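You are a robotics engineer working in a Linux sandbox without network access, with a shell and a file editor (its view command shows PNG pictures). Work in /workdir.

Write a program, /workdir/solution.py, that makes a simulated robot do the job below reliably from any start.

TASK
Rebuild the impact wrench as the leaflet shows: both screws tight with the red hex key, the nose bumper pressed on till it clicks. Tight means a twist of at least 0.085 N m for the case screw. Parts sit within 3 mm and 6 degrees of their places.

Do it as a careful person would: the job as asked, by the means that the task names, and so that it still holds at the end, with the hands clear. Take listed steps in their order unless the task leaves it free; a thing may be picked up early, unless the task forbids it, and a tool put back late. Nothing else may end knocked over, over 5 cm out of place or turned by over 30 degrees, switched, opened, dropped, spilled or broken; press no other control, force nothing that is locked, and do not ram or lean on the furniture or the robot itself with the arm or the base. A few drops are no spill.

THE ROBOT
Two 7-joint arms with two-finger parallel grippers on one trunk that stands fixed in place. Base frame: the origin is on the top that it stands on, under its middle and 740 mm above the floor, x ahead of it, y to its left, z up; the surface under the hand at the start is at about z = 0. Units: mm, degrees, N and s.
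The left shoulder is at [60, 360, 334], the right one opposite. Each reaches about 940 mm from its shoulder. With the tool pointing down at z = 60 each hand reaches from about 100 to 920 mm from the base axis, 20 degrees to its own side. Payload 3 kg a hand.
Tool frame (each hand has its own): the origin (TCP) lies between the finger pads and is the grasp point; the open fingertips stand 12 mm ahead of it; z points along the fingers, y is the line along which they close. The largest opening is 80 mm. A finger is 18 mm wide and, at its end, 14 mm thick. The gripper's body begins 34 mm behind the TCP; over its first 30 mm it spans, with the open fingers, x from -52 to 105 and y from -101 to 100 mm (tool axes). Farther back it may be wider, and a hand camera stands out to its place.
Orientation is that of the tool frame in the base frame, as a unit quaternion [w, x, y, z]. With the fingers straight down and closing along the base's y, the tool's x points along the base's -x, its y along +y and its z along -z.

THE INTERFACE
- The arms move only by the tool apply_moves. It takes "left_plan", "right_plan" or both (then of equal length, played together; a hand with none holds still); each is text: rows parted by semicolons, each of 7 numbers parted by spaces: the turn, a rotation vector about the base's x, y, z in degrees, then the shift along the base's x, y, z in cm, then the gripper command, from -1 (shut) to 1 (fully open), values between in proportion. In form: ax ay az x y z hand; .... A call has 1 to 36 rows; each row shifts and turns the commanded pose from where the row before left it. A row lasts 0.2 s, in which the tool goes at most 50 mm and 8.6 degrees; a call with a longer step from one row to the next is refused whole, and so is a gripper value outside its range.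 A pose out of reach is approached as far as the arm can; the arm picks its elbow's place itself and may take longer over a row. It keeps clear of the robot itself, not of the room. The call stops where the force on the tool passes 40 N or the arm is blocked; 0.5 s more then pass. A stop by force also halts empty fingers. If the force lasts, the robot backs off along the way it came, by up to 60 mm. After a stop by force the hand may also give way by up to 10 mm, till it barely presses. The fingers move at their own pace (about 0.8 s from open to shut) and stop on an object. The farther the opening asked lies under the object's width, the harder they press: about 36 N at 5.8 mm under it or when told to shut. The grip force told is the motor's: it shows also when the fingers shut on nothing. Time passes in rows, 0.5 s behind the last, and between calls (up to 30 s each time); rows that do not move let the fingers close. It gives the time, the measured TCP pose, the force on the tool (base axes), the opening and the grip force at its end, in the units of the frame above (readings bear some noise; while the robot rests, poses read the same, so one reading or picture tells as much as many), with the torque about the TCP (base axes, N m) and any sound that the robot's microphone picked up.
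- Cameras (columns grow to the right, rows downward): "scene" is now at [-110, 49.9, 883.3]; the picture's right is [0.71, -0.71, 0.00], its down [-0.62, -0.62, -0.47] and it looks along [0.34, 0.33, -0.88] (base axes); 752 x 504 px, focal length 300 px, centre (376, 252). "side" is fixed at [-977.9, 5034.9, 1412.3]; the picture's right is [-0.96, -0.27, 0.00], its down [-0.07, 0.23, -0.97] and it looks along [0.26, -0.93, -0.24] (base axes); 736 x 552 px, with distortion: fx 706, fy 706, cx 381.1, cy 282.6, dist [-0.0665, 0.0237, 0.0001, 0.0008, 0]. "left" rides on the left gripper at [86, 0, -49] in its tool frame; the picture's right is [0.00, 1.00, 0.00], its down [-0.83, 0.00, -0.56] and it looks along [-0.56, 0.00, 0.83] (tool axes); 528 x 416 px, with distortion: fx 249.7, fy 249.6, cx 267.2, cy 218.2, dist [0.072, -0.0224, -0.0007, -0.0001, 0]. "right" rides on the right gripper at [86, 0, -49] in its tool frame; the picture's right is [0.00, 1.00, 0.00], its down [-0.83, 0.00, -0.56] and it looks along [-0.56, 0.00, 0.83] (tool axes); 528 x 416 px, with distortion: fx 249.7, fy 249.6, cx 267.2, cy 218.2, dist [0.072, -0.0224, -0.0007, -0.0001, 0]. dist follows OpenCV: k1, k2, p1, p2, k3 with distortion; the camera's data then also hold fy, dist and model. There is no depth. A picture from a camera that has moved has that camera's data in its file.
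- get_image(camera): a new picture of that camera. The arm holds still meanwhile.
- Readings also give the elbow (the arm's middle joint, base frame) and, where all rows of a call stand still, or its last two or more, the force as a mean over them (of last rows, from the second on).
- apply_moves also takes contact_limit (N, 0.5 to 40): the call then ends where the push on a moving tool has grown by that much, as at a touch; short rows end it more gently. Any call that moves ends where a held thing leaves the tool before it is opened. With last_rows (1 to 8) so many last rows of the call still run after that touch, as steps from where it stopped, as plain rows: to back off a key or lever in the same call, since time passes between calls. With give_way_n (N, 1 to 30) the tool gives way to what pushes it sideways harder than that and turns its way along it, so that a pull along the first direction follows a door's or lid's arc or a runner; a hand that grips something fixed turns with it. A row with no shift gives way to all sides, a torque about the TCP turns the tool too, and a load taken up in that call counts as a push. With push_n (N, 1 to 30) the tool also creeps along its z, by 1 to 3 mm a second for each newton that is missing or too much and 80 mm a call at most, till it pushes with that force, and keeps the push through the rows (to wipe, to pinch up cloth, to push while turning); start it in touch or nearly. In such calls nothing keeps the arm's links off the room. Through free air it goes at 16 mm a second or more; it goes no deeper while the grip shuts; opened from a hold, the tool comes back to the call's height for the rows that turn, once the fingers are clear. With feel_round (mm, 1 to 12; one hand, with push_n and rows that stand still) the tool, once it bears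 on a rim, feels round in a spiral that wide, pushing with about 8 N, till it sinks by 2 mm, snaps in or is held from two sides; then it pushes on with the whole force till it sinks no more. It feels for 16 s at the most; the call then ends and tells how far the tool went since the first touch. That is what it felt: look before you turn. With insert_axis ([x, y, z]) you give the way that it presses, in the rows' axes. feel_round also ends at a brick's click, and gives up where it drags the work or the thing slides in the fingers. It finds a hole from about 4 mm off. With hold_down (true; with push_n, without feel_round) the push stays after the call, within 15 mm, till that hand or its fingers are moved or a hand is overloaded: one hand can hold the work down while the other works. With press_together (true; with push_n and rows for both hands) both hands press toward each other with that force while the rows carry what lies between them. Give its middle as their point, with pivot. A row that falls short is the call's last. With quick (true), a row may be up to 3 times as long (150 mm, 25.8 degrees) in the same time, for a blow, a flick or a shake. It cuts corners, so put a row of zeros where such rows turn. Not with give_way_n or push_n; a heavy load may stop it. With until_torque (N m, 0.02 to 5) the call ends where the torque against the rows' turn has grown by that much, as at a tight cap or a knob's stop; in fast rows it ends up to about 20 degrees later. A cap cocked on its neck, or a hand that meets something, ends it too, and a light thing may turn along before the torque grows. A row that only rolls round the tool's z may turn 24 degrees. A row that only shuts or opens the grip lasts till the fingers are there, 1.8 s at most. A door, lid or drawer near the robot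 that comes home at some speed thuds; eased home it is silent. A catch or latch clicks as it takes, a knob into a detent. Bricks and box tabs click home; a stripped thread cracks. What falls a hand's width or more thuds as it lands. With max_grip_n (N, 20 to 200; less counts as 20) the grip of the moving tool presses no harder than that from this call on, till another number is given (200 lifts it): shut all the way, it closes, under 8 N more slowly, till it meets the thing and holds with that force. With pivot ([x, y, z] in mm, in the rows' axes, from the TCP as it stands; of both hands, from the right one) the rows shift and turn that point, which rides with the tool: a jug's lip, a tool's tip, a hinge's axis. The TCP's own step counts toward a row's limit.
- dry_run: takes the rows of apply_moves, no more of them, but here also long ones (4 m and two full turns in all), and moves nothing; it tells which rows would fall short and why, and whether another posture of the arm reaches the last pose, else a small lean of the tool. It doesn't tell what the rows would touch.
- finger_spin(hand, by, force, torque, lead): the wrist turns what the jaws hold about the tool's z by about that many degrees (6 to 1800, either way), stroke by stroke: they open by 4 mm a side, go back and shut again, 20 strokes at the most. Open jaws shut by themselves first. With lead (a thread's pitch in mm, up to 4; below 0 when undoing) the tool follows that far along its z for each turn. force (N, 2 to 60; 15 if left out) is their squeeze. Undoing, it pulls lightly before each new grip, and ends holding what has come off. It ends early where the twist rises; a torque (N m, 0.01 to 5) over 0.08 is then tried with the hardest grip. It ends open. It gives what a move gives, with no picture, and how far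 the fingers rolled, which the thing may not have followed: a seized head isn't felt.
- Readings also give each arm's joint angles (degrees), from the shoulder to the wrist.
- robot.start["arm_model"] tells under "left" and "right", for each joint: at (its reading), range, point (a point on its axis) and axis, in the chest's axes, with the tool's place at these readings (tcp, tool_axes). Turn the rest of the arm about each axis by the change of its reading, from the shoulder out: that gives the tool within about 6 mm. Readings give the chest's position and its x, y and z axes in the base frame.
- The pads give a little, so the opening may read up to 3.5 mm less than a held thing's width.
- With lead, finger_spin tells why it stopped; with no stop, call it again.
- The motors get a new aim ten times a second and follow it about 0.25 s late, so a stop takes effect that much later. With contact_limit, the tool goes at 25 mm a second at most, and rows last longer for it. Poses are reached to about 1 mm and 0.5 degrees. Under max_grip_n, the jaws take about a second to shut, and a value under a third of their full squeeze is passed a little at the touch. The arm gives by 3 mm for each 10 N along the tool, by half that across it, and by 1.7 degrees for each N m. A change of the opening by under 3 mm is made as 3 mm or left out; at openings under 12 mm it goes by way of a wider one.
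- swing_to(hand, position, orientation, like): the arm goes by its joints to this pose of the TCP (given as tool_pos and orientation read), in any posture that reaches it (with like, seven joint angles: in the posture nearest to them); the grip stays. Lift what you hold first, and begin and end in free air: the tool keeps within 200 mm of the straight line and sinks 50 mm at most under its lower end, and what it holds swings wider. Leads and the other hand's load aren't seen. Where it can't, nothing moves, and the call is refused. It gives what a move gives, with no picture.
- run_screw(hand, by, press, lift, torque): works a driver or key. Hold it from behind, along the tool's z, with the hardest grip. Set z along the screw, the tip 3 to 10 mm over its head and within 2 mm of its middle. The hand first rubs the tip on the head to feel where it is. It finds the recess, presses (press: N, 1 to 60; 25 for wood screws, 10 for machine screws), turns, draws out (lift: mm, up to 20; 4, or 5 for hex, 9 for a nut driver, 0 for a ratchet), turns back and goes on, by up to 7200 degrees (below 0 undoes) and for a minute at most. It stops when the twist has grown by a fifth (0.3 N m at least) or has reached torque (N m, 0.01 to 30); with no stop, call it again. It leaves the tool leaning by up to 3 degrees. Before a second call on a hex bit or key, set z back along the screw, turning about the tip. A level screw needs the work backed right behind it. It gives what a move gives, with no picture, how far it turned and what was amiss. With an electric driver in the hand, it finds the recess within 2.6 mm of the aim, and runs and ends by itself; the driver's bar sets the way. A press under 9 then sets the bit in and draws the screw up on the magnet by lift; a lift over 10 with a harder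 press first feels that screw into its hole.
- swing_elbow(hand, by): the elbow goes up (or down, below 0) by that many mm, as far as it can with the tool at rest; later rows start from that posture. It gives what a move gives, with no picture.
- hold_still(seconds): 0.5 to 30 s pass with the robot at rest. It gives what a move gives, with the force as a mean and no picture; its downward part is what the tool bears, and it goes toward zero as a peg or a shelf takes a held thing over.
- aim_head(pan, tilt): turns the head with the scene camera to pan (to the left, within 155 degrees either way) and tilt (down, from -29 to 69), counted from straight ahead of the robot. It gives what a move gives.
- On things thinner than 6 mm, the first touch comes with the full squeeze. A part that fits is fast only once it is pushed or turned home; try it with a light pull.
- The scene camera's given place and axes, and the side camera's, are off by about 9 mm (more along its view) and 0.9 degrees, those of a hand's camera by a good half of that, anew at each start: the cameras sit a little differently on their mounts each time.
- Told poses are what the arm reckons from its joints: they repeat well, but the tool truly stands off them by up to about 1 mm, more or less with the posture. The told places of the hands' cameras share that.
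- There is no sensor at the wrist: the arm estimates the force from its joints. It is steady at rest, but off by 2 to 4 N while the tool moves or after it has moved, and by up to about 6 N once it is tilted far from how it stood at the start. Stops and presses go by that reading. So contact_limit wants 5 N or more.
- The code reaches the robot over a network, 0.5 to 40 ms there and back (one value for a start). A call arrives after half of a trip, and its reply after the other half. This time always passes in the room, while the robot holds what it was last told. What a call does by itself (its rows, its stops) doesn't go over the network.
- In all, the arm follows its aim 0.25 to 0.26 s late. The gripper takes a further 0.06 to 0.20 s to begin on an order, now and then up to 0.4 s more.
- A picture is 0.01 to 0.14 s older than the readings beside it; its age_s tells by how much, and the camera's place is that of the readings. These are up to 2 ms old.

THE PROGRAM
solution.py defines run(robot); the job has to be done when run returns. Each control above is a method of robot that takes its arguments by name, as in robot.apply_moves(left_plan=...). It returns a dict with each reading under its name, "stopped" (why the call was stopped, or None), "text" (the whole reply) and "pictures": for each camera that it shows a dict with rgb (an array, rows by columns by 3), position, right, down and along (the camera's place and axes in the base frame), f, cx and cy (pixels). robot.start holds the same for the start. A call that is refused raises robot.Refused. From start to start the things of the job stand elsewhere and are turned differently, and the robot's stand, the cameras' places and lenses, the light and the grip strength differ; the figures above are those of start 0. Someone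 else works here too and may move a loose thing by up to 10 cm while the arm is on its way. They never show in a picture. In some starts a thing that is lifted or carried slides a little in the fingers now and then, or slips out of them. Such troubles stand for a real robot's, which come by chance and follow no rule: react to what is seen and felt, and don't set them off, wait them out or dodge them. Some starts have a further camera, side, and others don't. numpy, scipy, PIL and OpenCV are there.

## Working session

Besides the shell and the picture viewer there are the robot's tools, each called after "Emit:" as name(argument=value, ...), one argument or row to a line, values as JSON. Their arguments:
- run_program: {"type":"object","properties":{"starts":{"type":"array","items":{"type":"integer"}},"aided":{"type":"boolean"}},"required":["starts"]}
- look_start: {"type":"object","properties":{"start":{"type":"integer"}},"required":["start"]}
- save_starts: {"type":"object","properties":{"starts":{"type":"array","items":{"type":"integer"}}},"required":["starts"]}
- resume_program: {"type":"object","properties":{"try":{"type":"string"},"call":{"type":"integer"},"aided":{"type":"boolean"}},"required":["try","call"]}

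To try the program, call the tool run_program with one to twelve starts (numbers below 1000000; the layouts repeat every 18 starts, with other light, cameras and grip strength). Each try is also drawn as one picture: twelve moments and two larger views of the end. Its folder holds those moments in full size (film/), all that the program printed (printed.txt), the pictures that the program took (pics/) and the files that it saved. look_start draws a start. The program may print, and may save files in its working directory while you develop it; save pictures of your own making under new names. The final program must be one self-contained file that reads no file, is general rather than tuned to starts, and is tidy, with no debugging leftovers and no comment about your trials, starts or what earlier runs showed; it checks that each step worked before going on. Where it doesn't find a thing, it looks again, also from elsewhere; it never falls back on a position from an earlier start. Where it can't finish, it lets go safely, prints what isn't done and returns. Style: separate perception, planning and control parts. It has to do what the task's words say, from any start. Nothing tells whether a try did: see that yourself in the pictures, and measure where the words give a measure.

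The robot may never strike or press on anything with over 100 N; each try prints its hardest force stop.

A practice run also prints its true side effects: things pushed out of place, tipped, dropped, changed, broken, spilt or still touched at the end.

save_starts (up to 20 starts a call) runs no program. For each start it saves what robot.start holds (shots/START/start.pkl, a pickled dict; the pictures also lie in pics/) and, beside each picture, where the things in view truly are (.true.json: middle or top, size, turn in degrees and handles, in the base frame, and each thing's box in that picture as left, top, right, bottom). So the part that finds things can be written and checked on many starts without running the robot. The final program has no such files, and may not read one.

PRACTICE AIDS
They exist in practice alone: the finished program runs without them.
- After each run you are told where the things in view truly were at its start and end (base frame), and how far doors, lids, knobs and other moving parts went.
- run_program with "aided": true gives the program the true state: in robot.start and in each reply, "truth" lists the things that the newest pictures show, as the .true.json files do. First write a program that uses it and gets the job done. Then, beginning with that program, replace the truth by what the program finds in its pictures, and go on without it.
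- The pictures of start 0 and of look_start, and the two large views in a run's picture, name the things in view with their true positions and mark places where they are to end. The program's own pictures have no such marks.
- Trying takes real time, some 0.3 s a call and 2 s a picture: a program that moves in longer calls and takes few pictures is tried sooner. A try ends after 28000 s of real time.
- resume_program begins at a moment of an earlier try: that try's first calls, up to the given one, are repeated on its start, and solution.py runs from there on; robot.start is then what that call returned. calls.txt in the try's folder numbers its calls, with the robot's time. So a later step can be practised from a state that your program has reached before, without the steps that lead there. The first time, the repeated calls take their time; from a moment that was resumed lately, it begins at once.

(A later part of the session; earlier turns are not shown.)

```bash
cd /workdir; cat src/d_plan.py
```

```text
# =============================================================================
# Planning
# =============================================================================

def joint_turns(axis, angles):
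    """Rotation matrices about y or z, one for each angle."""
    c, s = np.cos(np.radians(angles)), np.sin(np.radians(angles))
    o, i = np.zeros_like(c), np.ones_like(c)
    rows = [c, o, s, o, i, o, -s, o, c] if axis == "y" else [c, -s, o, s, c, o, o, o, i]
    return np.stack(rows, -1).reshape(np.shape(angles) + (3, 3))


class Kinematics:
    """One arm. With all joints at zero it points straight up, its axes along z and y in turn."""

    AXES = "zyzyzyz"

    def __init__(self, model, chest):
        frame, points, signs = np.eye(4), [], []
        for point, axis, reading, name in zip(model["point"], model["axis"], model["at"], self.AXES):
            points.append(moved(frame, point))
            signs.append(np.sign((frame[:3, :3] @ axis)["xyz".index(name)]))
            undo = pose(point, -reading * np.array(axis) / length(axis)) @ pose(-np.array(point))
            frame = frame @ undo
        self.signs = np.array(signs)
        self.range = np.array(model["range"], float)
        self.shoulder = points[0] + chest
        flat = np.array([1, 0, 1])
        self.upper = (points[3] - points[0]) * flat
        self.fore = (points[5] - points[3]) * flat
        self.wrist = (moved(frame, model["tcp"]) - points[5]) * flat

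    def links(self, joints):
        """Orientations and origins of the seven links, for many postures. The last is the tool."""
        angles = np.atleast_2d(joints) * self.signs
        turn, place, links = np.eye(3), np.tile(self.shoulder, (len(angles), 1)), []
        for index, axis in enumerate(self.AXES):
            offset = {3: self.upper, 4: self.fore, 6: self.wrist}.get(index)
            if offset is not None:
                place = place + turn @ offset
            turn = turn @ joint_turns(axis, angles[:, index])
            links.append((turn, place))
        return links

    def tool(self, joints):
        turn, place = self.links(joints)[6]
        matrix = pose(place[0])
        matrix[:3, :3] = turn[0]
        return matrix

    def margin(self, joints):
        """How far the nearest joint is from its end."""
        return np.minimum(joints - self.range[:, 0], self.range[:, 1] - joints).min(-1)

    def postures(self, tool, step=3.0):
        """The postures that reach a pose, sampled along the range of the last joint."""
        q7 = np.arange(self.range[6, 0] + 1, self.range[6, 1], step) * self.signs[6]
        hand = tool[:3, :3] @ joint_turns("z", -q7)
        back = np.einsum("nji,nj->ni", hand, self.shoulder - (tool[:3, 3] - hand @ self.wrist))
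        upper, fore = length(self.upper), length(self.fore)
        straight = np.arctan2(self.upper[0], self.upper[2]) - np.arctan2(self.fore[0], self.fore[2])
        found = []
        with np.errstate(invalid="ignore", divide="ignore"):
            bend = np.arccos((length(back) ** 2 - upper ** 2 - fore ** 2) / (2 * upper * fore))
            q4 = np.degrees(straight + bend)
            seen = -joint_turns("y", -q4) @ self.upper - self.fore
            spread = np.arccos(seen[:, 2] / np.hypot(back[:, 0], back[:, 2]))
            for side in (1, -1):
                q6 = np.degrees(side * spread - np.arctan2(back[:, 0], back[:, 2]))
                level = np.einsum("nij,nj->ni", joint_turns("y", q6), back)
                q5 = np.degrees(np.arctan2(0, seen[:, 0]) - np.arctan2(level[:, 1], level[:, 0]))
                lower = joint_turns("y", q4) @ joint_turns("z", q5) @ joint_turns("y", q6)
                arm = hand @ lower.transpose(0, 2, 1)
                for lean in (1, -1):
                    q1 = np.degrees(np.arctan2(lean * arm[:, 1, 2], lean * arm[:, 0, 2]))
                    q2 = lean * np.degrees(np.arccos(arm[:, 2, 2]))
                    q3 = np.degrees(np.arctan2(lean * arm[:, 2, 1], -lean * arm[:, 2, 0]))
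                    found.append(np.stack([q1, q2, q3, q4, wrapped(q5), wrapped(q6), q7], -1) * self.signs)
            found = np.concatenate(found)
            return found[self.margin(found) > 1]

    def follow(self, joints, tool):
        """The posture that the arm slides into on a straight way to a pose, or None."""
        joints = np.array(joints, float)
        for _ in range(150):
            links = self.links(joints)
            now = self.tool(joints)
            error = np.r_[tool[:3, 3] - now[:3, 3], 200 * np.radians(turn_between(now, tool))]
            if length(error) < 0.3:
                return joints
            axes = np.array([turn[0][:, "xyz".index(name)] for (turn, _), name in zip(links, self.AXES)])
            axes *= self.signs[:, None]
            arms = now[:3, 3] - np.array([place[0] for _, place in links])
            jacobian = np.r_[np.cross(axes, arms).T, 200 * axes.T]
            error *= min(1, 20 / length(error))
            joints += np.degrees(jacobian.T @ np.linalg.solve(jacobian @ jacobian.T + 25 * np.eye(6), error))
            if self.margin(joints) < 0.5:
                return None
        return None


def along(start, end, radius, count):
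    return [(*point, radius) for point in np.linspace(start, end, count)]


# Spheres (x, y, z, radius) that cover the links, in the links' own frames.
LINK_SPHERES = {
    0: along((0, 0, -270), (0, 0, -60), 65, 5) + along((0, -70, 0), (0, 70, 0), 62, 3),
    2: along((0, 0, 110), (0, 0, 240), 62, 3) + along((82, -55, 316), (82, 55, 316), 58, 3),
    4: along((0, 0, -290), (0, 0, -190), 58, 3) + along((0, -5, 0), (0, 80, 0), 50, 3)
       + along((0, 70, -140), (0, 85, -70), 35, 2),
    5: along((-88, 0, -35), (-88, 0, 60), 48, 3),
    6: along((0, -80, -85), (0, 80, -85), 27, 7) + along((0, -82, -55), (0, 82, -55), 25, 7)
       + along((-33, 0, -62), (88, 0, -55), 22, 5) + along((0, -65, -120), (0, 65, -120), 26, 2)
       + along((0, -40, -12), (0, 40, -12), 24, 3),
}
FINGERTIP = 12.0
PALM = 34.0


def box_points(low, high, step=7.0):
    """Points on the faces of a box."""
    ticks = [np.linspace(a, b, int(np.ceil((b - a) / step)) + 1) for a, b in zip(low, high)]
    grid = np.stack(np.meshgrid(*ticks), -1).reshape(-1, 3)
    return grid[(np.isclose(grid, low) | np.isclose(grid, high)).any(1)]


def finger_boxes(gap):
    """Boxes (low corner, high corner) round the fingers, in the tool frame."""
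    half = gap / 2
    one = [((-9, half, -8), (9, half + 14, FINGERTIP)), ((-10.5, half, -PALM), (10.5, half + 26, -8))]
    return one + [((a[0], -b[1], a[2]), (b[0], -a[1], b[2])) for a, b in one]


HAND_BODY = np.concatenate([box_points((-24, -102, -62), (24, 102, -PALM), 10),
                            box_points((-53, -20, -62), (-24, 20, -42), 10),
                            box_points((64, -18, -62), (94, 18, -PALM), 10),
                            box_points((94, -18, -70), (108, 18, -50), 10)])


def hand_points(gap):
    return np.concatenate([HAND_BODY] + [box_points(*box) for box in finger_boxes(gap)])


class Room:
    """What stands on the bench, as upright columns with rounded corners."""

    def __init__(self, columns):
        self.columns = np.array(columns, float).reshape(-1, 7)

    def distance(self, points, far=60.0):
        """From each point to the nearest column, or far if none is nearer."""
        flat = points.reshape(-1, 3)
        nearest = np.full(len(flat), float(far))
        low, high = flat.min(0), flat.max(0)
        for x, y, yaw, half_x, half_y, radius, top in self.columns:
            reach = np.hypot(half_x, half_y) + radius + far
            if top + far < low[2] or np.any(low[:2] > (x + reach, y + reach)) or np.any(high[:2] < (x - reach, y - reach)):
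                continue
            c, s, _ = heading(yaw)
            dx, dy, over = flat[:, 0] - x, flat[:, 1] - y, flat[:, 2] - top
            u, v = np.abs(c * dx + s * dy) - half_x, np.abs(c * dy - s * dx) - half_y
            aside = np.hypot(np.maximum(u, 0), np.maximum(v, 0)) + np.minimum(np.maximum(u, v), 0) - radius
            gap = np.hypot(np.maximum(aside, 0), np.maximum(over, 0)) + np.minimum(np.maximum(aside, over), 0)
            nearest = np.minimum(nearest, gap)
        return nearest.reshape(points.shape[:-1])


@dataclass(eq=False)
class Thing:
    kind: Kind
    pose: np.ndarray
    fitted: bool = False


class Load:
    """A thing in the fingers: its pose in the tool frame when it was taken, and its slide since then."""

    def __init__(self, thing, taken):
        self.thing, self.kind, self.taken, self.slide = thing, thing.kind, taken, np.zeros(6)
        self.touch = pose((0, 0, 6), (0, np.degrees(np.arctan2(-taken[0, 2], -taken[2, 2])), 0))

    def place(self, slide):
        """Its pose in the tool frame after a slide. The slide's origin is where the pads touch, its z points down."""
        return self.touch @ pose(slide[:3], slide[3:]) @ inverse(self.touch) @ self.taken

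    @property
    def grip(self):
        """The pose of the tool in the thing's frame."""
        return inverse(self.place(self.slide))


class Bench:
    """What is known of the places of things. A thing that a hand holds is not among them."""

    # Loose things may get moved, so ways through the air keep above the tallest of them.
    COVER = Room([(350, 50, 0, 300, 600, 0, 92)])
    # The wall behind the bench, the posts at its ends and what stands on the next benches.
    SHED = [(840, 0, 0, 100, 3000, 0, 3000), *((840, y, 0, 200, 300, 0, 3000) for y in (1000, -1000)),
            *((400, y, 0, 500, 450, 0, 260) for y in (1400, -1400))]
    FAR_SIDE = [(720 + 8.5 * step, 50, 0, 220 - 8.5 * step, 650, 0, 33 * (step + 1)) for step in range(8)]

    def __init__(self):
        self.fixtures = {}
        self.things = []

    @property
    def plate(self):
        return self.fixtures[JIG]

    def resolve(self, seat):
        """A seat that is given in the frame of its base, in the robot's frame."""
        where = next((where for shape, where in self.shapes(*self.loose()) if shape is seat.base), self.plate)
        return replace(seat, pose=where @ seat.pose, landmark=(seat.base, where))

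    def loose(self, kind=None):
        return [thing for thing in self.things if not thing.fitted and kind in (None, thing.kind)]

    def missing(self):
        return [kind for kind, count in COUNTS.items() if sum(thing.kind is kind for thing in self.things) < count]

    def height_at(self, where, within=50):
        """The top of the parts that stand near a place."""
        return max([thing.pose[2, 3] + thing.kind.height for thing in self.things if apart(thing.pose, where) < within], default=0)

    def shapes(self, *without):
        """The shapes and poses of all that stands on the bench."""
        return [*self.fixtures.items(), *((thing.kind.shape, thing.pose) for thing in self.things if thing not in without)]

    def screens(self, where, *without):
        """The shapes and poses of what may hide a place from a hand's camera."""
        return [(shape, at) for shape, at in self.shapes(*without) if apart(at, where) < shape.reach + 90 and shape is not LEAFLET]

    def room(self, *without):
        """All that is in the way. Till the leaflet is found, the whole far side of the bench counts as taken."""
        columns = [column for shape, where in self.shapes(*without) for column in shape.columns(where)]
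        return Room(columns + self.SHED + ([] if LEAFLET in self.fixtures else self.FAR_SIDE))


@dataclass
class Seat:
    """Where a thing belongs. It meets the work when its foot is entry above there, and clears all at top."""
    pose: np.ndarray
    entry: float
    top: float
    period: float = 0       # the turn after which the thing fits again; 0 if it fits at any turn
    base: Shape = PLATE     # what the seat is on
    drop: float = 0         # how far the thing sinks once it is let go
    end: tuple = None       # the point of the plate at which it is to end, drawing its base along
    straight: bool = False  # whether the fingers have to point along the thing
    landmark: tuple = None  # the shape and the pose of the base, once they are known

    @property
    def hovers(self):
        return self.top + 22, self.top + 10, max(self.entry + 10, self.top - 25)

    def admits(self, where):
        """Whether a thing at this pose is near enough to the seat's, and turned as it should be."""
        turn = wrapped(yaw_of(where) - yaw_of(self.pose), self.period) if self.period else 0
        return apart(where, self.pose) < 4 and abs(turn) < 4


class ArmPlanner:
    """Chooses postures and ways for one arm that keep clear of the room and of the robot."""

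    MAST = np.array(along((3, 0, 105), (-135, 0, 830), 26, 28) + along((-60, 0, 100), (60, 0, 100), 26, 5)
                    + [(0, 0, 35, 50)])
    PEDESTALS = Room([(60, y, 0, 0, 0, 91, 141) for y in (360, -360)])
    PARKS = [np.array([turn, -20, -80 - turn, 105, 0, 80, -60.0]) for turn in (40, 10, 70)]

    def __init__(self, kinematics):
        self.kinematics = kinematics
        self.random = np.random.default_rng(0)
        self.barred = []    # postures that the robot has refused to take

    def spheres(self, joints, load=()):
        """Centres, radii and links of the spheres that cover the arm and its load."""
        links = self.kinematics.links(joints)
        centres, radii, owners = [], [], []
        for index, spheres in LINK_SPHERES.items():
            spheres = np.array(spheres + (list(load) if index == 6 else []), float)
            if index < 6:
                spheres[:, 1] *= self.kinematics.signs[0]
            turn, place = links[index]
            centres.append(np.einsum("nij,kj->nki", turn, spheres[:, :3]) + place[:, None])
            radii.append(spheres[:, 3])
            owners.append(np.full(len(spheres), index))
        return np.concatenate(centres, 1), np.concatenate(radii), np.concatenate(owners)

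    def body(self, joints):
        """The whole arm as spheres, for the other arm to avoid."""
        centres, radii, _ = self.spheres(joints)
        return np.c_[centres[0], radii]

    def clearance(self, joints, room, other, load=(), with_hand=True):
        """The smallest gap round the arm in each posture. The robot guards itself, so its gaps count for more."""
        centres, radii, owners = self.spheres(joints, load)
        moving = (owners > 0) & (with_hand | (owners < 6))
        to_room = np.minimum(room.distance(centres[:, moving], 110), centres[:, moving, 2]) - radii[moving]
        outer, inner = owners >= 5, owners == 0
        own = length(centres[:, outer, None] - centres[:, None, inner]) - radii[outer, None] - radii[inner]
        fixed = np.r_[self.MAST, other + (0, 0, 0, 7)]
        others = length(centres[:, owners > 0, None] - fixed[:, :3]) - radii[owners > 0, None] - fixed[:, 3]
        pedestals = self.PEDESTALS.distance(centres[:, moving], 110) - radii[moving]
        to_robot = np.minimum.reduce([own.min((1, 2)), others.min((1, 2)), pedestals.min(1)])
< truncated lines 307-319 >
... for joints in self.barred:
            options = options[np.abs(options - joints)[:, :6].max(1) > 12]
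        if not len(options):
            return None
        costs = self.awkwardness(options) + 0.05 * np.abs(options - now).max(1)
        order = np.argsort(costs)[:70]
        gaps = self.clearance(options[order], room, other, with_hand=False)
        order = order[np.argsort(costs[order] + np.maximum(0, 40 - gaps))][:np.count_nonzero(gaps > 12)]
        best = None
        for index in order[np.unique(np.geomspace(1, len(order), 5).astype(int)) - 1] if len(order) else []:
            if best and costs[index] > best[0] - 3:
                break
            way = [options[index]]
            for tool in tools[1:]:
                way.append(self.kinematics.follow(way[-1], tool))
                if way[-1] is None:
                    break
            else:
                gap = self.clearance(np.array(way), room, other, with_hand=False).min()
                strain = self.awkwardness(np.array(way))
                cost = costs[index] + strain.max() - strain[0] + max(0, 40 - gap) + 3 * max(0, 22 - gap)
                if gap > 12 and (best is None or cost < best[0]):
                    best = (cost, way[0])
        return best

    def way(self, start, end, rooms, other, load=(), attempts=300):
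        """Postures to go through, joint by joint in straight lines, from one posture to another, or None."""
        ends = [self.clearance(np.array([start, end]), room, other, load) for room in rooms]

        def free(*stops):
            steps = np.concatenate([np.linspace(a, b, int(np.abs(b - a).max() / 2) + 2) for a, b in zip(stops, stops[1:])])
            for room, gaps in zip(rooms, ends):
                needed = np.full(len(steps), 25.0)
                for posture, gap in zip((start, end), gaps):
                    needed = np.minimum(needed, gap - 3 + 0.4 * np.abs(steps - posture).max(1))
                if any(np.any(self.clearance(steps[some], room, other, load) < needed[some])
                       for some in (slice(0, None, 6), slice(None))):
                    return False
            return True

        if free(start, end):
            return [end]
        lifted = [[self.kinematics.follow(posture, raised(self.kinematics.tool(posture), by)) for by in (50, 110, 180)]
                  for posture in (start, end)]
        for first, second in zip(*lifted):
            for stops in ([first], [second], [first, second]):
                if all(stop is not None for stop in stops) and free(start, *stops, end):
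                    return stops + [end]
        folded = [np.array([posture[0] + share * posture[2], -15, 0, 115, 0, 60, posture[6]])
                  for share in (1, 0) for posture in (start, (start + end) / 2, end)]
        for stops in ([folded[1]], [folded[0]], [folded[2]], folded[0:3:2], [folded[4]], folded[3::2]):
            if self.kinematics.margin(np.array(stops)).min() > 5 and free(start, *stops, end):
                return stops + [end]
        low, high = self.kinematics.range.T + np.array([[8], [-8]])
        for attempt in range(attempts):
            shares = (0.5,) if attempt % 2 else (0.25, 0.75)
            stops = [np.clip(start + share * (end - start) + self.random.normal(0, 8 + attempt / 8, 7), low, high)
                     for share in shares]
            if self.clearance(np.array(stops), rooms[-1], other, load).min() > 25 and free(start, *stops, end):
                return stops + [end]
        return None


OTHER = {"left": "right", "right": "left"}
LEANS = (8, 14, 20, 27, 35, -8, -16, -24, -34, -45)


def grip_pose(thing, turn, lean, slide):
    """A pose of the tool in which it holds a thing.

    The fingers lean away from the camera by lean, and the thing lies slide off their middle, away from the camera.
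    """
    cos, sin, _ = heading(lean)
    floor = max(thing.kind.floor, 0.7 - thing.pose[2, 3])
    rise = floor + FINGERTIP * cos + 9 * abs(sin)
    touch = (floor + min(thing.kind.height, floor + 18)) / 2
    back = (rise - touch) * sin / cos + slide
    return thing.pose @ pointing_down((0, 0, rise) - back * heading(turn), turn) @ pose(turn=(0, -lean, 0))


def backed_off(tool, by):
    return tool @ pose((0, 0, -by))


def load_of(kind, grip):
    """Small spheres, in the tool frame, round the lower rims of a held thing."""
    rims = [corners[:len(corners) // 2:1 + len(corners) // 18] for corners in (solid.corners() for solid in kind.shape.solids)]
    return [(*point, 3) for point in moved(inverse(grip), np.concatenate(rims))]


@dataclass
class Reach:
    """How an arm gets to a pose: it swings to joints, where the tool is at hover, while the other arm is parked."""
    side: str
    tool: np.ndarray
    hover: np.ndarray
    joints: np.ndarray
    park: np.ndarray
    cost: float


class Planner:
    """Chooses the hand, the grip and the posture for taking and for placing things."""

    def __init__(self, hands, bench):
        self.hands, self.bench = hands, bench

    def hand_cost(self, tools, gap, room, least):
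        """A cost for how near the hand comes to anything, or None if it comes nearer than least."""
        points = np.array([moved(tool, hand_points(gap)) for tool in tools])
        near = room.distance(points).min()
        if near < least or points[..., 2].min() < 0.5 or ArmPlanner.PEDESTALS.distance(points).min() < 11:
            return None
        return 2.5 * max(0, 20 - near)

    def reach(self, side, tool, hovers, room, after=()):
        """The best way for one arm to a pose, and on to those after it, from the first hover that serves, or None."""
        hand, idle = self.hands[side], self.hands[OTHER[side]]
        parks = sorted(ArmPlanner.PARKS, key=lambda park: np.abs(park - idle.joints).max())
        near_idle = length(tool[:2, 3] - idle.kinematics.shoulder[:2]) < 300
        best = None
        for lower, hover in enumerate(hovers):
            for other, park in enumerate(parks if near_idle else parks[:1]):
                extra = 8 * lower + 4 * bool(other) + 10 * (np.abs(park - idle.joints).max() > 40)
                if best and best.cost < extra + 5:
                    continue
                found = hand.planner.posture_for([hover, tool, *after], room, idle.planner.body(park), hand.joints)
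                if found and (best is None or found[0] + extra < best.cost):
                    best = Reach(side, tool, hover, found[1], park, found[0] + extra)
            if best:
                break
        return best

    @staticmethod
    def cheapest(options, solve, failed, best=None):
        """Solve (cost, side, tool) options, cheap ones first, passing over those like the ones that failed."""
        for cost, side, tool in sorted(options, key=lambda option: option[0]):
            if best and best.cost < cost + 8:
                break
            if any(side == bad.side and apart(tool, bad.tool) < 8 and length(turn_between(tool, bad.tool)) < 9
                   for bad in failed):
                continue
            found = solve(side, tool)
            if found:
                found.cost += cost
                best = found if best is None or found.cost < best.cost else best
        return best

    def grips(self, thing, room, lean):
        """The (cost, side, tool) options in which a hand fits round a thing."""
        kind, options = thing.kind, []
        styles = [(tilt, max(kind.slide, 3 * (tilt > 0))) for tilt in LEANS] if lean else [(0, kind.slide), (0, 4)]
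        for tilt, slide in dict.fromkeys(styles):
            for turn in kind.turns or range(0, 360, 10 if lean else 15):
                tool = grip_pose(thing, turn, tilt, slide)
                cost = self.hand_cost([tool, backed_off(tool, 35)], kind.opening, room, 3)
                if cost is not None:
                    cost += abs(tilt) + 20 * (lean or slide != kind.slide)
                    options += [(cost + self.bias(side, tool), side, tool) for side in self.hands]
        return options

    def taking(self, thing, seat=None, failed=(), without=()):
        """How to take a thing so that it can be put at its seat, if it has one, or None."""
        room = self.bench.room(thing, *without)

        def solve(side, tool):
            hovers = [backed_off(tool, by) for by in thing.kind.hovers]
            found = self.reach(side, tool, hovers, room, after=[raised(tool, thing.kind.sunk + 20)])
            if found and seat:
                then = self.placing(side, thing, inverse(thing.pose) @ tool, seat, first=True)
                if then is None:
                    return None
                found.cost += then.cost / 2
            return found

        best = self.cheapest(self.grips(thing, room, False), solve, failed)
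        if (best is None or best.cost > 70) and thing.kind is not WASHER and not (seat and seat.straight):
            best = self.cheapest(self.grips(thing, room, True), solve, failed, best)
        return best

    def blocker(self, thing, failed):
        """A loose neighbour that can be taken, and without which the thing can be taken too, or None."""
        neighbours = [other for other in self.bench.loose() if other is not thing and not other.kind.level]
        for other in sorted(neighbours, key=lambda other: apart(other.pose, thing.pose)):
            if apart(other.pose, thing.pose) < 200 and self.taking(thing, None, failed, [other]) and self.taking(other):
                return other
        return None

    def free_places(self, side, thing):
        """Seats on the bare bench with room all round, the handiest first; for the key, the rack's empty holes."""
        if thing.kind is KEY:
            return [seat for seat in map(self.bench.resolve, SPARE_HOLES) if not self.bench.height_at(seat.pose, 10)]
        x, y = np.meshgrid(np.arange(200, 501, 30), np.arange(-450, 551, 30))
        spots = np.c_[x.ravel(), y.ravel(), np.ones(x.size)]
        space = np.minimum(self.bench.room(thing).distance(spots, 200), ArmPlanner.PEDESTALS.distance(spots, 200) - 30)
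        costs = [self.bias(side, pose(spot)) + 0.01 * length(spot[:2] - self.bench.plate[:2, 3]) + max(0, 130 - gap)
                 for spot, gap in zip(spots, space)]
        return [Seat(pose((*spots[index, :2], 0)), 6, 100) for index in np.argsort(costs)[:6]]

    def spare_seat(self, hand, then):
        """The best free place for a hand's load from which it can be taken again for another seat, or None."""
        thing, costs = hand.load.thing, []
        for seat in self.free_places(hand.side, thing):
            down = self.placing(hand.side, thing, hand.load.grip, seat, first=True)
            up = down and self.taking(Thing(thing.kind, seat.pose), then)
            if up:
                costs.append((down.cost + up.cost, seat))
                if down.cost + up.cost < 35:
                    break
        return min(costs, key=lambda entry: entry[0], default=(0, None))[1]

    def looking(self, side, point, distance, slant=0.0, bearings=range(0, 360, 30), failed=()):
        """How to have a hand's camera look at a point from a distance, slant off the vertical, or None."""
        room, options = self.bench.room(), []
        for bearing in bearings:
            camera = pointing_down(point, bearing) @ pose(turn=(0, -slant, 0)) @ pose((0, 0, -distance), (0, 0, 90))
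            tool = camera @ inverse(MOUNT)
            if room.distance(moved(tool, hand_points(80))).min() > 35:
                options.append((0, side, tool))

        def solve(_, tool):
            found = self.reach(side, tool, [tool], room)
            if found and self.hands[side].planner.clearance(found.joints, room, self.idle_body(found)) > 25:
                return found
            return None

        return self.cheapest(options, solve, failed)

    def hovering(self, side, where):
        """How to hold the tool pointing down at a place, or None."""
        options = [(0, side, pointing_down(where[:3, 3], yaw)) for yaw in range(0, 360, 60)]
        return self.cheapest(options, lambda _, tool: self.reach(side, tool, [tool], self.bench.room()), ())

    def idle_body(self, reach):
        return self.hands[OTHER[reach.side]].planner.body(reach.park)

    def bias(self, side, tool):
        """A small cost for poses that are not at a handy distance from the shoulder."""
        distance = length(tool[:2, 3] - self.hands[side].kinematics.shoulder[:2])
        return 0.1 * max(0, 330 - distance, distance - 650)

    def can_place(self, hand, seat):
        return self.placing(hand.side, hand.load.thing, hand.load.grip, seat, first=True) is not None

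    def placing(self, side, thing, grip, seat, failed=(), first=False):
        """How to bring a held thing to its seat, or None."""
        if seat.straight and tilt_of(grip) < 172:
            return None
        room = self.bench.room(thing)
        yaws = np.arange(0, 360, seat.period) if seat.period else np.arange(0, 360, 30) - yaw_of(grip)
        options = []
        for yaw in yaws:
            tool = seat.pose @ standing((0, 0, 0), yaw) @ grip
            cost = self.hand_cost([tool], thing.kind.release, room, 0.3 if first else -2)
            if cost is not None:
                options.append((cost, side, tool))

        def solve(_, tool):
            return self.reach(side, tool, [raised(tool, by) for by in seat.hovers], room)

        if first:
            for cost, _, tool in sorted(options, key=lambda option: option[0]):
                found = solve(side, tool)
                if found:
                    found.cost += cost
                    return found
            return None
        return self.cheapest(options, solve, failed)


# The parts in the leaflet's order, each with its seat.
ASSEMBLY = [
    *((GEAR, Seat(standing(PIN_RADIUS * heading(bearing)), 12, 12)) for bearing in PIN_BEARINGS),
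    (SPINDLE, Seat(standing((0, 0, 0)), 12, 12)),
    (SEAT, Seat(standing((0, 0, 16.7)), 51, 51)),
    (SPRING, Seat(standing((0, 0, 20)), 48, 48)),
    (HAMMER, Seat(standing((0, 0, 41), 90), 27, 27, 180)),
    (ANVIL, Seat(standing((0, 0, 20)), 8, 8, 180, base=HAMMER.shape)),
    (WASHER, Seat(standing((0, 0, 11)), 39, 39, base=ANVIL.shape, drop=3.5)),
    (CASE, Seat(standing((0, 0, 0), 90), 110, 110, 180)),
    *((SCREW, Seat(standing((x, 0, -1)), 60, 111, base=CASE.shape, end=(0, x, -1))) for x in (HOLE_RADIUS, -HOLE_RADIUS)),
]
SCREW_HEADS = [Seat(standing((x, 0, 71)), 1, 39, base=CASE.shape, straight=True) for x in (HOLE_RADIUS, -HOLE_RADIUS)]
KEY_HOME = Seat(standing(KEY_HOLE), KEY.sunk, 75, 360, base=RACK)
SPARE_HOLES = [replace(KEY_HOME, pose=standing(hole, yaw)) for hole in SCREW_HOLES for yaw in range(0, 360, 30)]
NOSE = Seat(standing((0, 0, 79)), 12, 31, base=CASE.shape)


def home_of(thing):
    """The place from which a held thing was taken."""
    return Seat(thing.pose, thing.kind.sunk, 75, 360 * bool(thing.kind.period))
```

```bash
cd /workdir; cat src/e_ctrl.py src/c_eyes.py dev/trace.py
```

```text
# =============================================================================
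# Control
# =============================================================================

class Link:
    """The robot, with its newest readings."""

    def __init__(self, robot):
        self.robot = robot
        self.readings = dict(robot.start)
        self.sounds = []

    @property
    def clicked(self):
        return any("snap" in sound or "click" in sound for sound in self.sounds)

    def call(self, name, **arguments):
        reply = getattr(self.robot, name)(**arguments)
        self.readings.update(reply)
        self.sounds += [reply["heard"]] if reply.get("heard") else []
        return reply


class Hand:
    """The moves of one arm and its gripper."""

    def __init__(self, link, side):
        self.link, self.side = link, side
        self.kinematics = Kinematics(link.readings["arm_model"][side], link.readings["chest position"])
        self.planner = ArmPlanner(self.kinematics)
        self.opening = self.gap
        self.load = None
        self.aimed = self.pose

    def reading(self, name):
        return np.array(self.link.readings[f"{self.side}_{name}"], float)

    @property
    def pose(self):
        w, x, y, z = self.reading("orientation")
        return pose(self.reading("tool_pos"), Rotation.from_quat([x, y, z, w]).as_rotvec(degrees=True))

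    @property
    def joints(self):
        return self.reading("joint angles")

    @property
    def gap(self):
        return float(self.reading("finger_gap"))

    @property
    def held_pose(self):
        return self.pose @ inverse(self.load.grip)

    def call(self, name, **arguments):
        """Make a move, and make sure afterwards that what was held is still there."""
        reply = self.link.call(name, **arguments)
        if self.load and (self.gap < self.load.kind.width - 5 or "left the tool" in (reply["stopped"] or "")):
            load, self.load = self.load, None
            self.set_fingers(load.kind.release)
            raise Gone(load.kind, self.pose)
        return reply

    def hold(self, thing):
        """Note that the fingers have shut on a thing, which has thereby come to lie midway between them."""
        inside = inverse(self.pose) @ thing.pose
        inside[1, 3] = 0
        self.load = Load(thing, inside)

    def plan(self, rows):
        """The argument that plays rows of (turn, shift) with the present grip."""
        grip = np.clip(self.opening / 40 - 1, -1, 1)
        text = "; ".join(" ".join(f"{value:.4f}" for value in (*row[:3], *row[3:] / 10, grip)) for row in rows)
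        return {f"{self.side}_plan": text}

    def play(self, rows, **options):
        rows = np.array(rows, float).reshape(-1, 6)
        for first in range(0, len(rows), 36):
            reply = self.call("apply_moves", **self.plan(rows[first:first + 36]), **options)
            if reply["stopped"]:
                break
        return reply

    def rows_through(self, targets, step):
        """Rows shift the arm's aim. After a free move that lies nearer to the last target than the reading does."""
        rows, start = [], self.pose
        miss = way_between(start, self.aimed)
        if length(miss[:3]) < 1 and length(miss[3:]) < 1.5:
            start = nudged(start, 0.6 * np.roll(miss, 3))
        for target, stride in zip(targets, np.broadcast_to(step, len(targets))):
            way = way_between(start, target)
            count = int(max(1, np.ceil(length(way[:3]) / 8), np.ceil(length(way[3:]) / stride)))
            rows += [way / count] * count
            start = target
        return rows

    def glide(self, *targets, step=20.0, **options):
        """Move in straight lines through poses, step mm a row; each leg may have its own step."""
        rows, self.aimed = self.rows_through(targets, step), targets[-1]
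        return self.play(rows, **options)

    def settle(self, target):
        """Take out the error that is left at the end of a move, if it is more than the arm's usual one."""
        miss = way_between(self.pose, target)
        if length(miss[:3]) > 0.8 or length(miss[3:]) > 1.1:
            self.glide(target)

    def can_glide(self, *targets):
        reply = self.link.call("dry_run", **self.plan(self.rows_through(targets, 40)[:36]))
        return "would fall short" not in reply["text"]

    def swing(self, joints, tool=None):
        """Go to a posture joint by joint, in pieces that keep near a straight line."""
        start, end = self.pose, self.kinematics.tool(joints) if tool is None else tool
        half = (self.joints + joints) / 2
        middle, small = self.kinematics.tool(half)[:3, 3], np.abs(joints - self.joints).max() < 20
        if small or (length(middle - (start + end)[:3, 3] / 2) < 130 and middle[2] > min(start[2, 3], end[2, 3]) - 30):
            x, y, z, w = Rotation.from_matrix(end[:3, :3]).as_quat()
            try:
                reply = self.call("swing_to", hand=self.side, position=end[:3, 3].tolist(),
                                  orientation=[float(v) for v in (w, x, y, z)], like=[float(q) for q in joints])
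                if reply["stopped"]:
                    raise Trouble(f"the {self.side} arm was stopped: {reply['stopped']}")
                return
            except self.link.robot.Refused as refusal:
                if small:
                    self.planner.barred.append(joints)
                    raise Trouble(f"the {self.side} arm cannot go that way: {refusal}") from refusal
        self.swing(half)
        self.swing(joints, tool)

    def set_fingers(self, opening, **options):
        self.opening = opening
        return self.play(np.zeros((2, 6)), **options)


class Eyes:
    """Takes pictures with the hands' cameras, and keeps what is known of the bench up to date."""

    SURE = 0.33

    def __init__(self, link, bench):
        self.link, self.bench = link, bench
        self.cameras = {"left": Camera(), "right": Camera()}

    def look(self, hand):
        picture = self.link.call("get_image", camera=hand.side)["pictures"][hand.side]
        return View(picture, self.cameras[hand.side], hand.gap)

    @staticmethod
    def pads(view):
        return Sighting(view, pads_shape(view.gap), lambda values: inverse(view.camera_at(values)) @ view.tool)

    def place_camera(self, views):
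        """Find where a camera sits from where it shows the finger pads, which are the same in all its views."""
        steady = copy(views[0])
        steady.slopes = np.median([view.slopes for view in views], 0)
        starts = [(0, 0, depth, 0, 0, roll) for depth in range(-32, 33) for roll in (-1, 0, 1)]
        start = best_overlay(self.pads(steady), starts, square(16, 0.8))
        fit = fit_edges([self.pads(view) for view in views], start, (5, 5, 8, 0.3, 0.3, 0.5), np.zeros(6), (4, 3, 2, 1.5, 1.5))
        if fit.match < 0.6:
            raise Trouble("a hand's camera does not show its fingers")
        views[0].source.offset = fit.values

    def true_camera(self, views):
        """Find how a camera is turned from pictures of the plate, taken all round one upright axis."""
        camera, plate = views[0].source, self.bench.plate
        seen = [measure(view, PLATE, plate, [], 7, (-2, 0, 2))[0] for view in views]

        def sighting(view):
            return Sighting(view, PLATE, lambda values: inverse(view.camera_at(values)) @ nudged(plate, values[6:]), view.screens)

        sightings = [sighting(view) for view in views] + [self.pads(views[0])]
        sigmas, prior = (5, 5, 8, 0.6, 0.6, 0.6, 5, 5, 0.4, 0.01, 0.01, 2), np.zeros(12)
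        start = np.r_[camera.offset, np.mean([where[:3, 3] for where in seen], 0) - plate[:3, 3], 0, 0, 0]
        fit = fit_edges(sightings, start, sigmas, prior, (6, 5, 4, 3, 2, 1.5, 1.5))
        if fit.match < 0.5:
            return False
        camera.offset = fit.values[:6]
        self.bench.fixtures[JIG] = nudged(plate, fit.values[6:] * (1, 1, 0, 0, 0, 1))
        return True

    def find_fixtures(self, views):
        """Find the jig, the rack and the leaflet. Whether all three are known now."""
        for shape, level in ((JIG, PLATE_HEIGHT), (RACK, 0), (LEAFLET, 0)):
            found = [judge(views, shape, guess, [], 12, shape.turns) for guess in likely_poses(views, shape, level, 2)]
            where, merit = max(found, key=lambda entry: entry[1], default=(None, 0))
            if merit > self.SURE:
                self.bench.fixtures[shape] = where
        return all(shape in self.bench.fixtures for shape in (JIG, RACK, LEAFLET))

    def guesses(self, views, kind, area):
        """The poses at which parts of a kind may stand."""
        poses = likely_poses(views, kind.shape, kind.level, COUNTS[kind] + 3, area)
        if kind is WASHER and STAND in self.bench.fixtures:
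            poses = [where for where in poses if apart(where, self.bench.fixtures[STAND]) < 6]
            poses += likely_poses(views, kind.shape, 0, 2, area)
        if kind in (SCREW, KEY):
            holes = moved(self.bench.fixtures[RACK], SCREW_HOLES if kind is SCREW else [KEY_HOLE])
            return [standing(hole, yaw_of(min(poses, key=lambda where: length(where[:3, 3] - hole))))
                    for hole in holes if poses]
        fixtures = Room([column for shape, where in self.bench.fixtures.items() if shape is not STAND
                         for column in shape.columns(where)])
        return [where for where in poses if fixtures.distance(where[:3, 3] + (0, 0, 1)) > 3]

    def is_gone(self, views, thing):
        """Whether the pictures show the place of a thing from above, and show it empty."""
        top = moved(thing.pose, thing.kind.shape.patches[0].inside)
        screens = self.bench.screens(thing.pose, thing)
        showing = [view for view in views
                   if apart(view.camera, thing.pose) < view.camera[2, 3] - top[0, 2] and view.shows(top).all() and not any(
                       shape.hides(moved(inverse(where), top), moved(inverse(where), view.camera[:3, 3])).any()
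                       for shape, where in screens)]
        return bool(showing) and paint_share(showing, thing.kind.shape.patches[0].paint, top)[0] < 0.2

    def take_stock(self, views, area=BENCH):
        """Forget the loose parts that are not where they were, and add those that stand in new places."""
        bench, found = self.bench, []
        bench.things = [thing for thing in bench.things if thing.fitted or not self.is_gone(views, thing)]
        for kind, count in COUNTS.items():
            if sum(thing.fitted and thing.kind is kind for thing in bench.things) < count:
                for guess in self.guesses(views, kind, area):
                    if all(apart(guess, thing.pose) > 8 for thing in bench.things):
                        found.append((*judge(views, kind.shape, guess, bench.screens(guess), 5, kind.shape.turns), kind))
        for where, merit, kind in sorted(found, key=lambda entry: -entry[1]):
            free = all(apart(where, thing.pose) > (kind.width + thing.kind.width) / 2 - 2 for thing in bench.things)
            if free and merit > (self.SURE if kind in bench.missing() else 0.5):
                bench.things.append(Thing(kind, where))

    def find(self, hand, thing, others=False):
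        """Look where a loose thing is, and at the others round it if asked. Whether it is still there."""
        view, shape = self.look(hand), thing.kind.shape
        turns = (-5, 0, 5) if thing.kind.period else (0,)
        where, match = measure(view, shape, thing.pose, self.bench.screens(thing.pose, thing), 5, turns, by_colour=True)
        colour = colour_match([view], shape, where[None, :3, 3], yaw_of(where))[0]
        if match * colour > 0.25 or (match > 0.5 and colour > 0.1):
            thing.pose = view.trusted(thing.pose, where)
        else:
            self.bench.things.remove(thing)
        if others or thing not in self.bench.things:
            self.take_stock([view], thing.pose[:2, 3] + [[-150], [150]])
        return thing in self.bench.things

    def correct_grip(self, view, hand):
        """Find how the held thing lies between the fingers: about as it was taken, unless it has slid or swung."""
        load, kind = hand.load, hand.load.kind
        sighting = Sighting(view, kind.shape, lambda values: inverse(view.camera) @ view.tool @ load.place(values),
                            view.screens + self.bench.screens(view.tool))
        sigmas = np.array((0.5 * kind.creep, 0.4, 1.5, 0.4, kind.creep if kind.swing else 0.3, 1.0 if kind.period else 0.01))
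        fit = fit_edges([sighting], load.slide, sigmas, np.zeros(6))
        swings = [(0, 0, 0, 0, swing, 0) for swing in np.arange(-kind.swing, kind.swing + 1, 2)]
        aside = np.arange(-4, 4.1) if kind.swing else (-1, -0.5, 0, 0.5, 1)
        start = best_overlay(sighting, swings, lattice(aside, [0], np.arange(-4 if kind.swing else -1, 9, 0.5)))
        slid = fit_edges([sighting], start, sigmas, start * (bool(kind.swing), 0, 1, 0, 1, 0))
        if slid.match > max(0.4, fit.match + 0.08) and slid.support > 1.25 * fit.support:
            hand.load = Load(load.thing, load.place(slid.values))
            return slid
        if fit.match > 0.3:
            load.slide = fit.values
        return fit

    def drift(self, view, landmark, screens):
        """The small move from where a landmark was thought to be to where this view shows it.

        The plate is fixed and was measured about as well before, so it counts half.
        """
        shape, where = landmark
        others = [(thing.kind.shape, thing.pose) for thing in self.bench.things if thing.fitted and thing.kind.shape is not shape]
        seen, match = measure(view, shape, where, screens + others, 4, (-1, 0, 1), 0.7)
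        share = 0 if match < 0.3 else 0.5 if shape is PLATE else 1
        return nudged(where, share * np.roll(way_between(where, seen), 3) * (1, 1, 0, 0, 0, 1)) @ inverse(where)

    def aim(self, hand, goal, landmark):
        """The pose of the tool that puts the held thing at its goal."""
        view = self.look(hand)
        self.correct_grip(view, hand)
        if landmark:
            goal = self.drift(view, landmark, [(hand.load.kind.shape, view.tool @ inverse(hand.load.grip))]) @ goal
        return goal @ hand.load.grip

    def seated(self, hand, kind, where):
        """The pose of a part if it is seen near a pose on the motor, upright and fully down, else None."""
        turns = (-8, -4, 0, 4, 8) if kind.period else (0,)
        seen, match = measure(self.look(hand), kind.shape, where, self.bench.screens(where), 2.4, turns, 1, 1.5)
        if match > 0.35 and abs(seen[2, 3] - where[2, 3]) < 2.5 and tilt_of(seen) < 5:
            return standing((*seen[:2, 3], where[2, 3]), yaw_of(seen))
        return None

# ---- development only: logging
import pickle,time,functools
np.set_printoptions(precision=1,suppress=True,linewidth=170)
LOG=open('log.txt','w'); STATE=dict(n=0,tag='',depth=0,t=0)
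def log(*a): print('%6.1f'%STATE['t'],'  '*STATE['depth'],*a,file=LOG,flush=True)
def brief(x):
    if isinstance(x,np.ndarray) and x.shape==(4,4): return '<%.1f %.1f %.1f y%.1f t%.1f>'%(*x[:3,3],yaw_of(x),min(tilt_of(x),180-tilt_of(x)))
    if isinstance(x,Thing): return x.kind.name.split()[-1]+brief(x.pose)
    if isinstance(x,Kind): return x.name
    if isinstance(x,Hand): return x.side
    if isinstance(x,Reach): return 'Reach(%s %s hover%.0f c%.0f q%s)'%(x.side,brief(x.tool),length(x.hover[:3,3]-x.tool[:3,3]),x.cost,x.joints.round())
    if isinstance(x,Seat): return 'seat'+brief(x.pose)
    if isinstance(x,Shape): return 'shape'
    if isinstance(x,dict): return 'reply'
    if isinstance(x,(list,tuple)): return '['+' '.join(map(brief,x))+']'
    if isinstance(x,float): return '%.2f'%x
    return str(x)[:90]
def traced(cls,*names):
    for name in names:
        def wrap(f,name=name):
            def g(self,*a,**k):
                log('>',name,*map(brief,a)); STATE['depth']+=1; old=STATE['tag']; STATE['tag']=name+''.join('_'+x.kind.name.split()[-1] for x in [(y.load and y.load.thing) if isinstance(y,Hand) else y for y in a] if isinstance(x,Thing))[:12]
                try: r=f(self,*a,**k)
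                except Exception as e: log('!!',name,repr(e)); raise
                finally: STATE['depth']-=1; STATE['tag']=old
                if r is not None: log('<',name,brief(r))
                return r
            return g
        if hasattr(cls,name): setattr(cls,name,wrap(getattr(cls,name)))
_call=Link.call
def call(self,name,**k):
    STATE['n']+=1
    try: r=_call(self,name,**k)
    except Exception as e: log('#%d'%STATE['n'],name,'REFUSED',str(e)[:300]); raise
    R=self.readings; STATE['t']=R['time']
    side=k.get('hand') or ('left' if 'left_plan' in k else 'right' if 'right_plan' in k else None)
    if name=='get_image':
        d={a:b for a,b in R.items() if a not in('pictures',)}; d['pic']=r['pictures'][k['camera']]; d['cam']=k['camera']; d.update(STATE.get('extra',lambda:{})())
        pickle.dump(d,open('%04d_%s.pkl'%(STATE['n'],STATE['tag']),'wb'))
    elif name=='dry_run':
        if 'short' in r['text']: log('#%d dry'%STATE['n'],r['text'][:260].replace('\n',' | '))
    elif side:
        rest=[l for l in r['text'].split('\n') if not l.startswith(('chest','head','left_','right_','time','left m','right m','left j','right j'))]
        w,x,y,z=R[side+'_orientation']; T=pose(R[side+'_tool_pos'],Rotation.from_quat([x,y,z,w]).as_rotvec(degrees=True))
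        log('#%d'%STATE['n'],name[:5],side[0],brief(T),'F',np.array(R[side+'_contact_force']),'gap',R[side+'_finger_gap'],{a:b for a,b in k.items() if a not in('hand','left_plan','right_plan','position','orientation','like','insert_axis')} or '',
            'dq%.0f'%np.abs(np.array(k['like'])-R[side+'_joint angles']).max() if 'like' in k else '',' | '.join(rest).replace('the force on the tool changed by as much as was asked','TOUCH').split('; the commanded pose')[0][:500])
    return r
Link.call=call
traced(Mover,'take','grasp','make_room','set_down','bring','insert','let_go','put','lay_down')
traced(Worker,'fit','tighten','return_key','survey','calibrate','search','press_bumper')
traced(Eyes,'find','aim','seated')
KINDS={k.name:k for k in COUNTS}
def truth_of(kind,where):
    T=[t for t in STATE['link'].readings.get('truth',[]) if t['name']==kind.name]
    if not T: return ''
    c=moved(where,(0,0,kind.height/2)); t=min(T,key=lambda t:length(c-t['centre']))
    return 'err%s yaw%.0f tilt%.0f'%(c-t['centre'],wrapped(yaw_of(where)-t['yaw'],180)*bool(kind.period),t['tilt'])
def wrapf(name,after):
    f=globals()[name]
    def g(*a,**k):
        r=f(*a,**k); after(r,*a,**k); return r
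    globals()[name]=g
def wrapm(cls,name,after):
    f=getattr(cls,name)
    def g(*a,**k):
        r=f(*a,**k); after(r,*a,**k); return r
    setattr(cls,name,g)
NAMES={k.shape:k for k in COUNTS}
def _m(r,view,shape,guess,*a,**k):
    if not STATE.get('quiet'): log('measure',NAMES[shape].name if shape in NAMES else 'fixture','m%.2f'%r[1],np.roll(way_between(guess,r[0]),3),truth_of(NAMES[shape],r[0]) if shape in NAMES else brief(r[0]))
wrapf('measure',_m)
wrapm(Eyes,'correct_grip',lambda f,e,view,hand:log('grip m%.2f'%f.match,f.values,truth_of(hand.load.kind,view.tool@inverse(hand.load.grip))))
wrapm(Eyes,'true_camera',lambda r,e,views:log('camera',r,views[0].source.offset,brief(e.bench.plate)))
_stock=Eyes.take_stock
def stock(self,*a):
    old=list(self.bench.things); STATE['quiet']=True; _stock(self,*a); STATE['quiet']=False
    for t in old:
        if t not in self.bench.things: log('STOCK -',brief(t))
    for t in self.bench.things:
        if t not in old: log('STOCK +',brief(t),truth_of(t.kind,t.pose) if old else '')
Eyes.take_stock=stock
_init=Worker.__init__
def init(w,robot):
    _init(w,robot); STATE['link']=w.link; STATE['w']=w
    STATE['extra']=lambda:dict(things=[(t.kind.name,t.pose.copy(),t.fitted) for t in w.bench.things],held={s:(h.load.kind.name,h.load.grip.copy(),h.load.thing.pose.copy()) for s,h in w.hands.items() if h.load},
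        fixtures={n:w.bench.fixtures[globals()[n]] for n in ('JIG','RACK','LEAFLET','STAND') if globals()[n] in w.bench.fixtures},cams={s:(c.offset.copy(),c.wood) for s,c in w.eyes.cameras.items()})
Worker.__init__=init
for _c in (Trouble,Gone):
    def _i(self,*a,_o=_c.__init__): _o(self,*a); print('t%.0f #%d'%(STATE['t'],STATE['n']),type(self).__name__,self)
    _c.__init__=_i

def true_thing(kind,where):
    T=[t for t in STATE['link'].readings.get('truth',[]) if t['name']==kind.name]
    c=moved(where,(0,0,kind.height/2))
    return min(T,key=lambda t:length(c-t['centre'])) if T else None
def _lined(target,w,hand,seat,*_):
    kind=hand.load.kind; t=true_thing(kind,hand.held_pose); v=STATE.get('view'); y0=STATE.get('y0')
    if t and seat.landmark and seat.base is not RACK and y0 is not None:
        err=moved(v.tool@inverse(hand.load.grip),(0,0,kind.height/2))-t['centre']; goal=target@inverse(hand.load.grip)
        spots=[np.array((285,y0,0))+d for d in ([PIN_RADIUS*heading(a) for a in PIN_BEARINGS] if kind is GEAR else [(0,41,0),(0,-41,0)] if kind in(SCREW,KEY) else [(0,0,0)])]
        miss=min(((goal[:3,3]-err-s)[:2] for s in spots),key=length); R=target[:2,:2]
        log('MISS',kind.name.split()[-1],hand.side[0],'%.2f'%length(miss),'tool %.2f %.2f'%tuple(R.T@miss),'grip %.2f %.2f'%tuple(R.T@-err[:2]),'tilt %.1f'%t['tilt'])
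wrapm(Mover,'line_up',_lined)
def _looked(v,e,hand):
    STATE['view']=v
    for t in STATE['link'].readings.get('truth',[]):
        if t['name']=='thrust washer' and 'y0' not in STATE: STATE['y0']=round((t['centre'][1]+125)/50)*50
wrapm(Eyes,'look',_looked)
```

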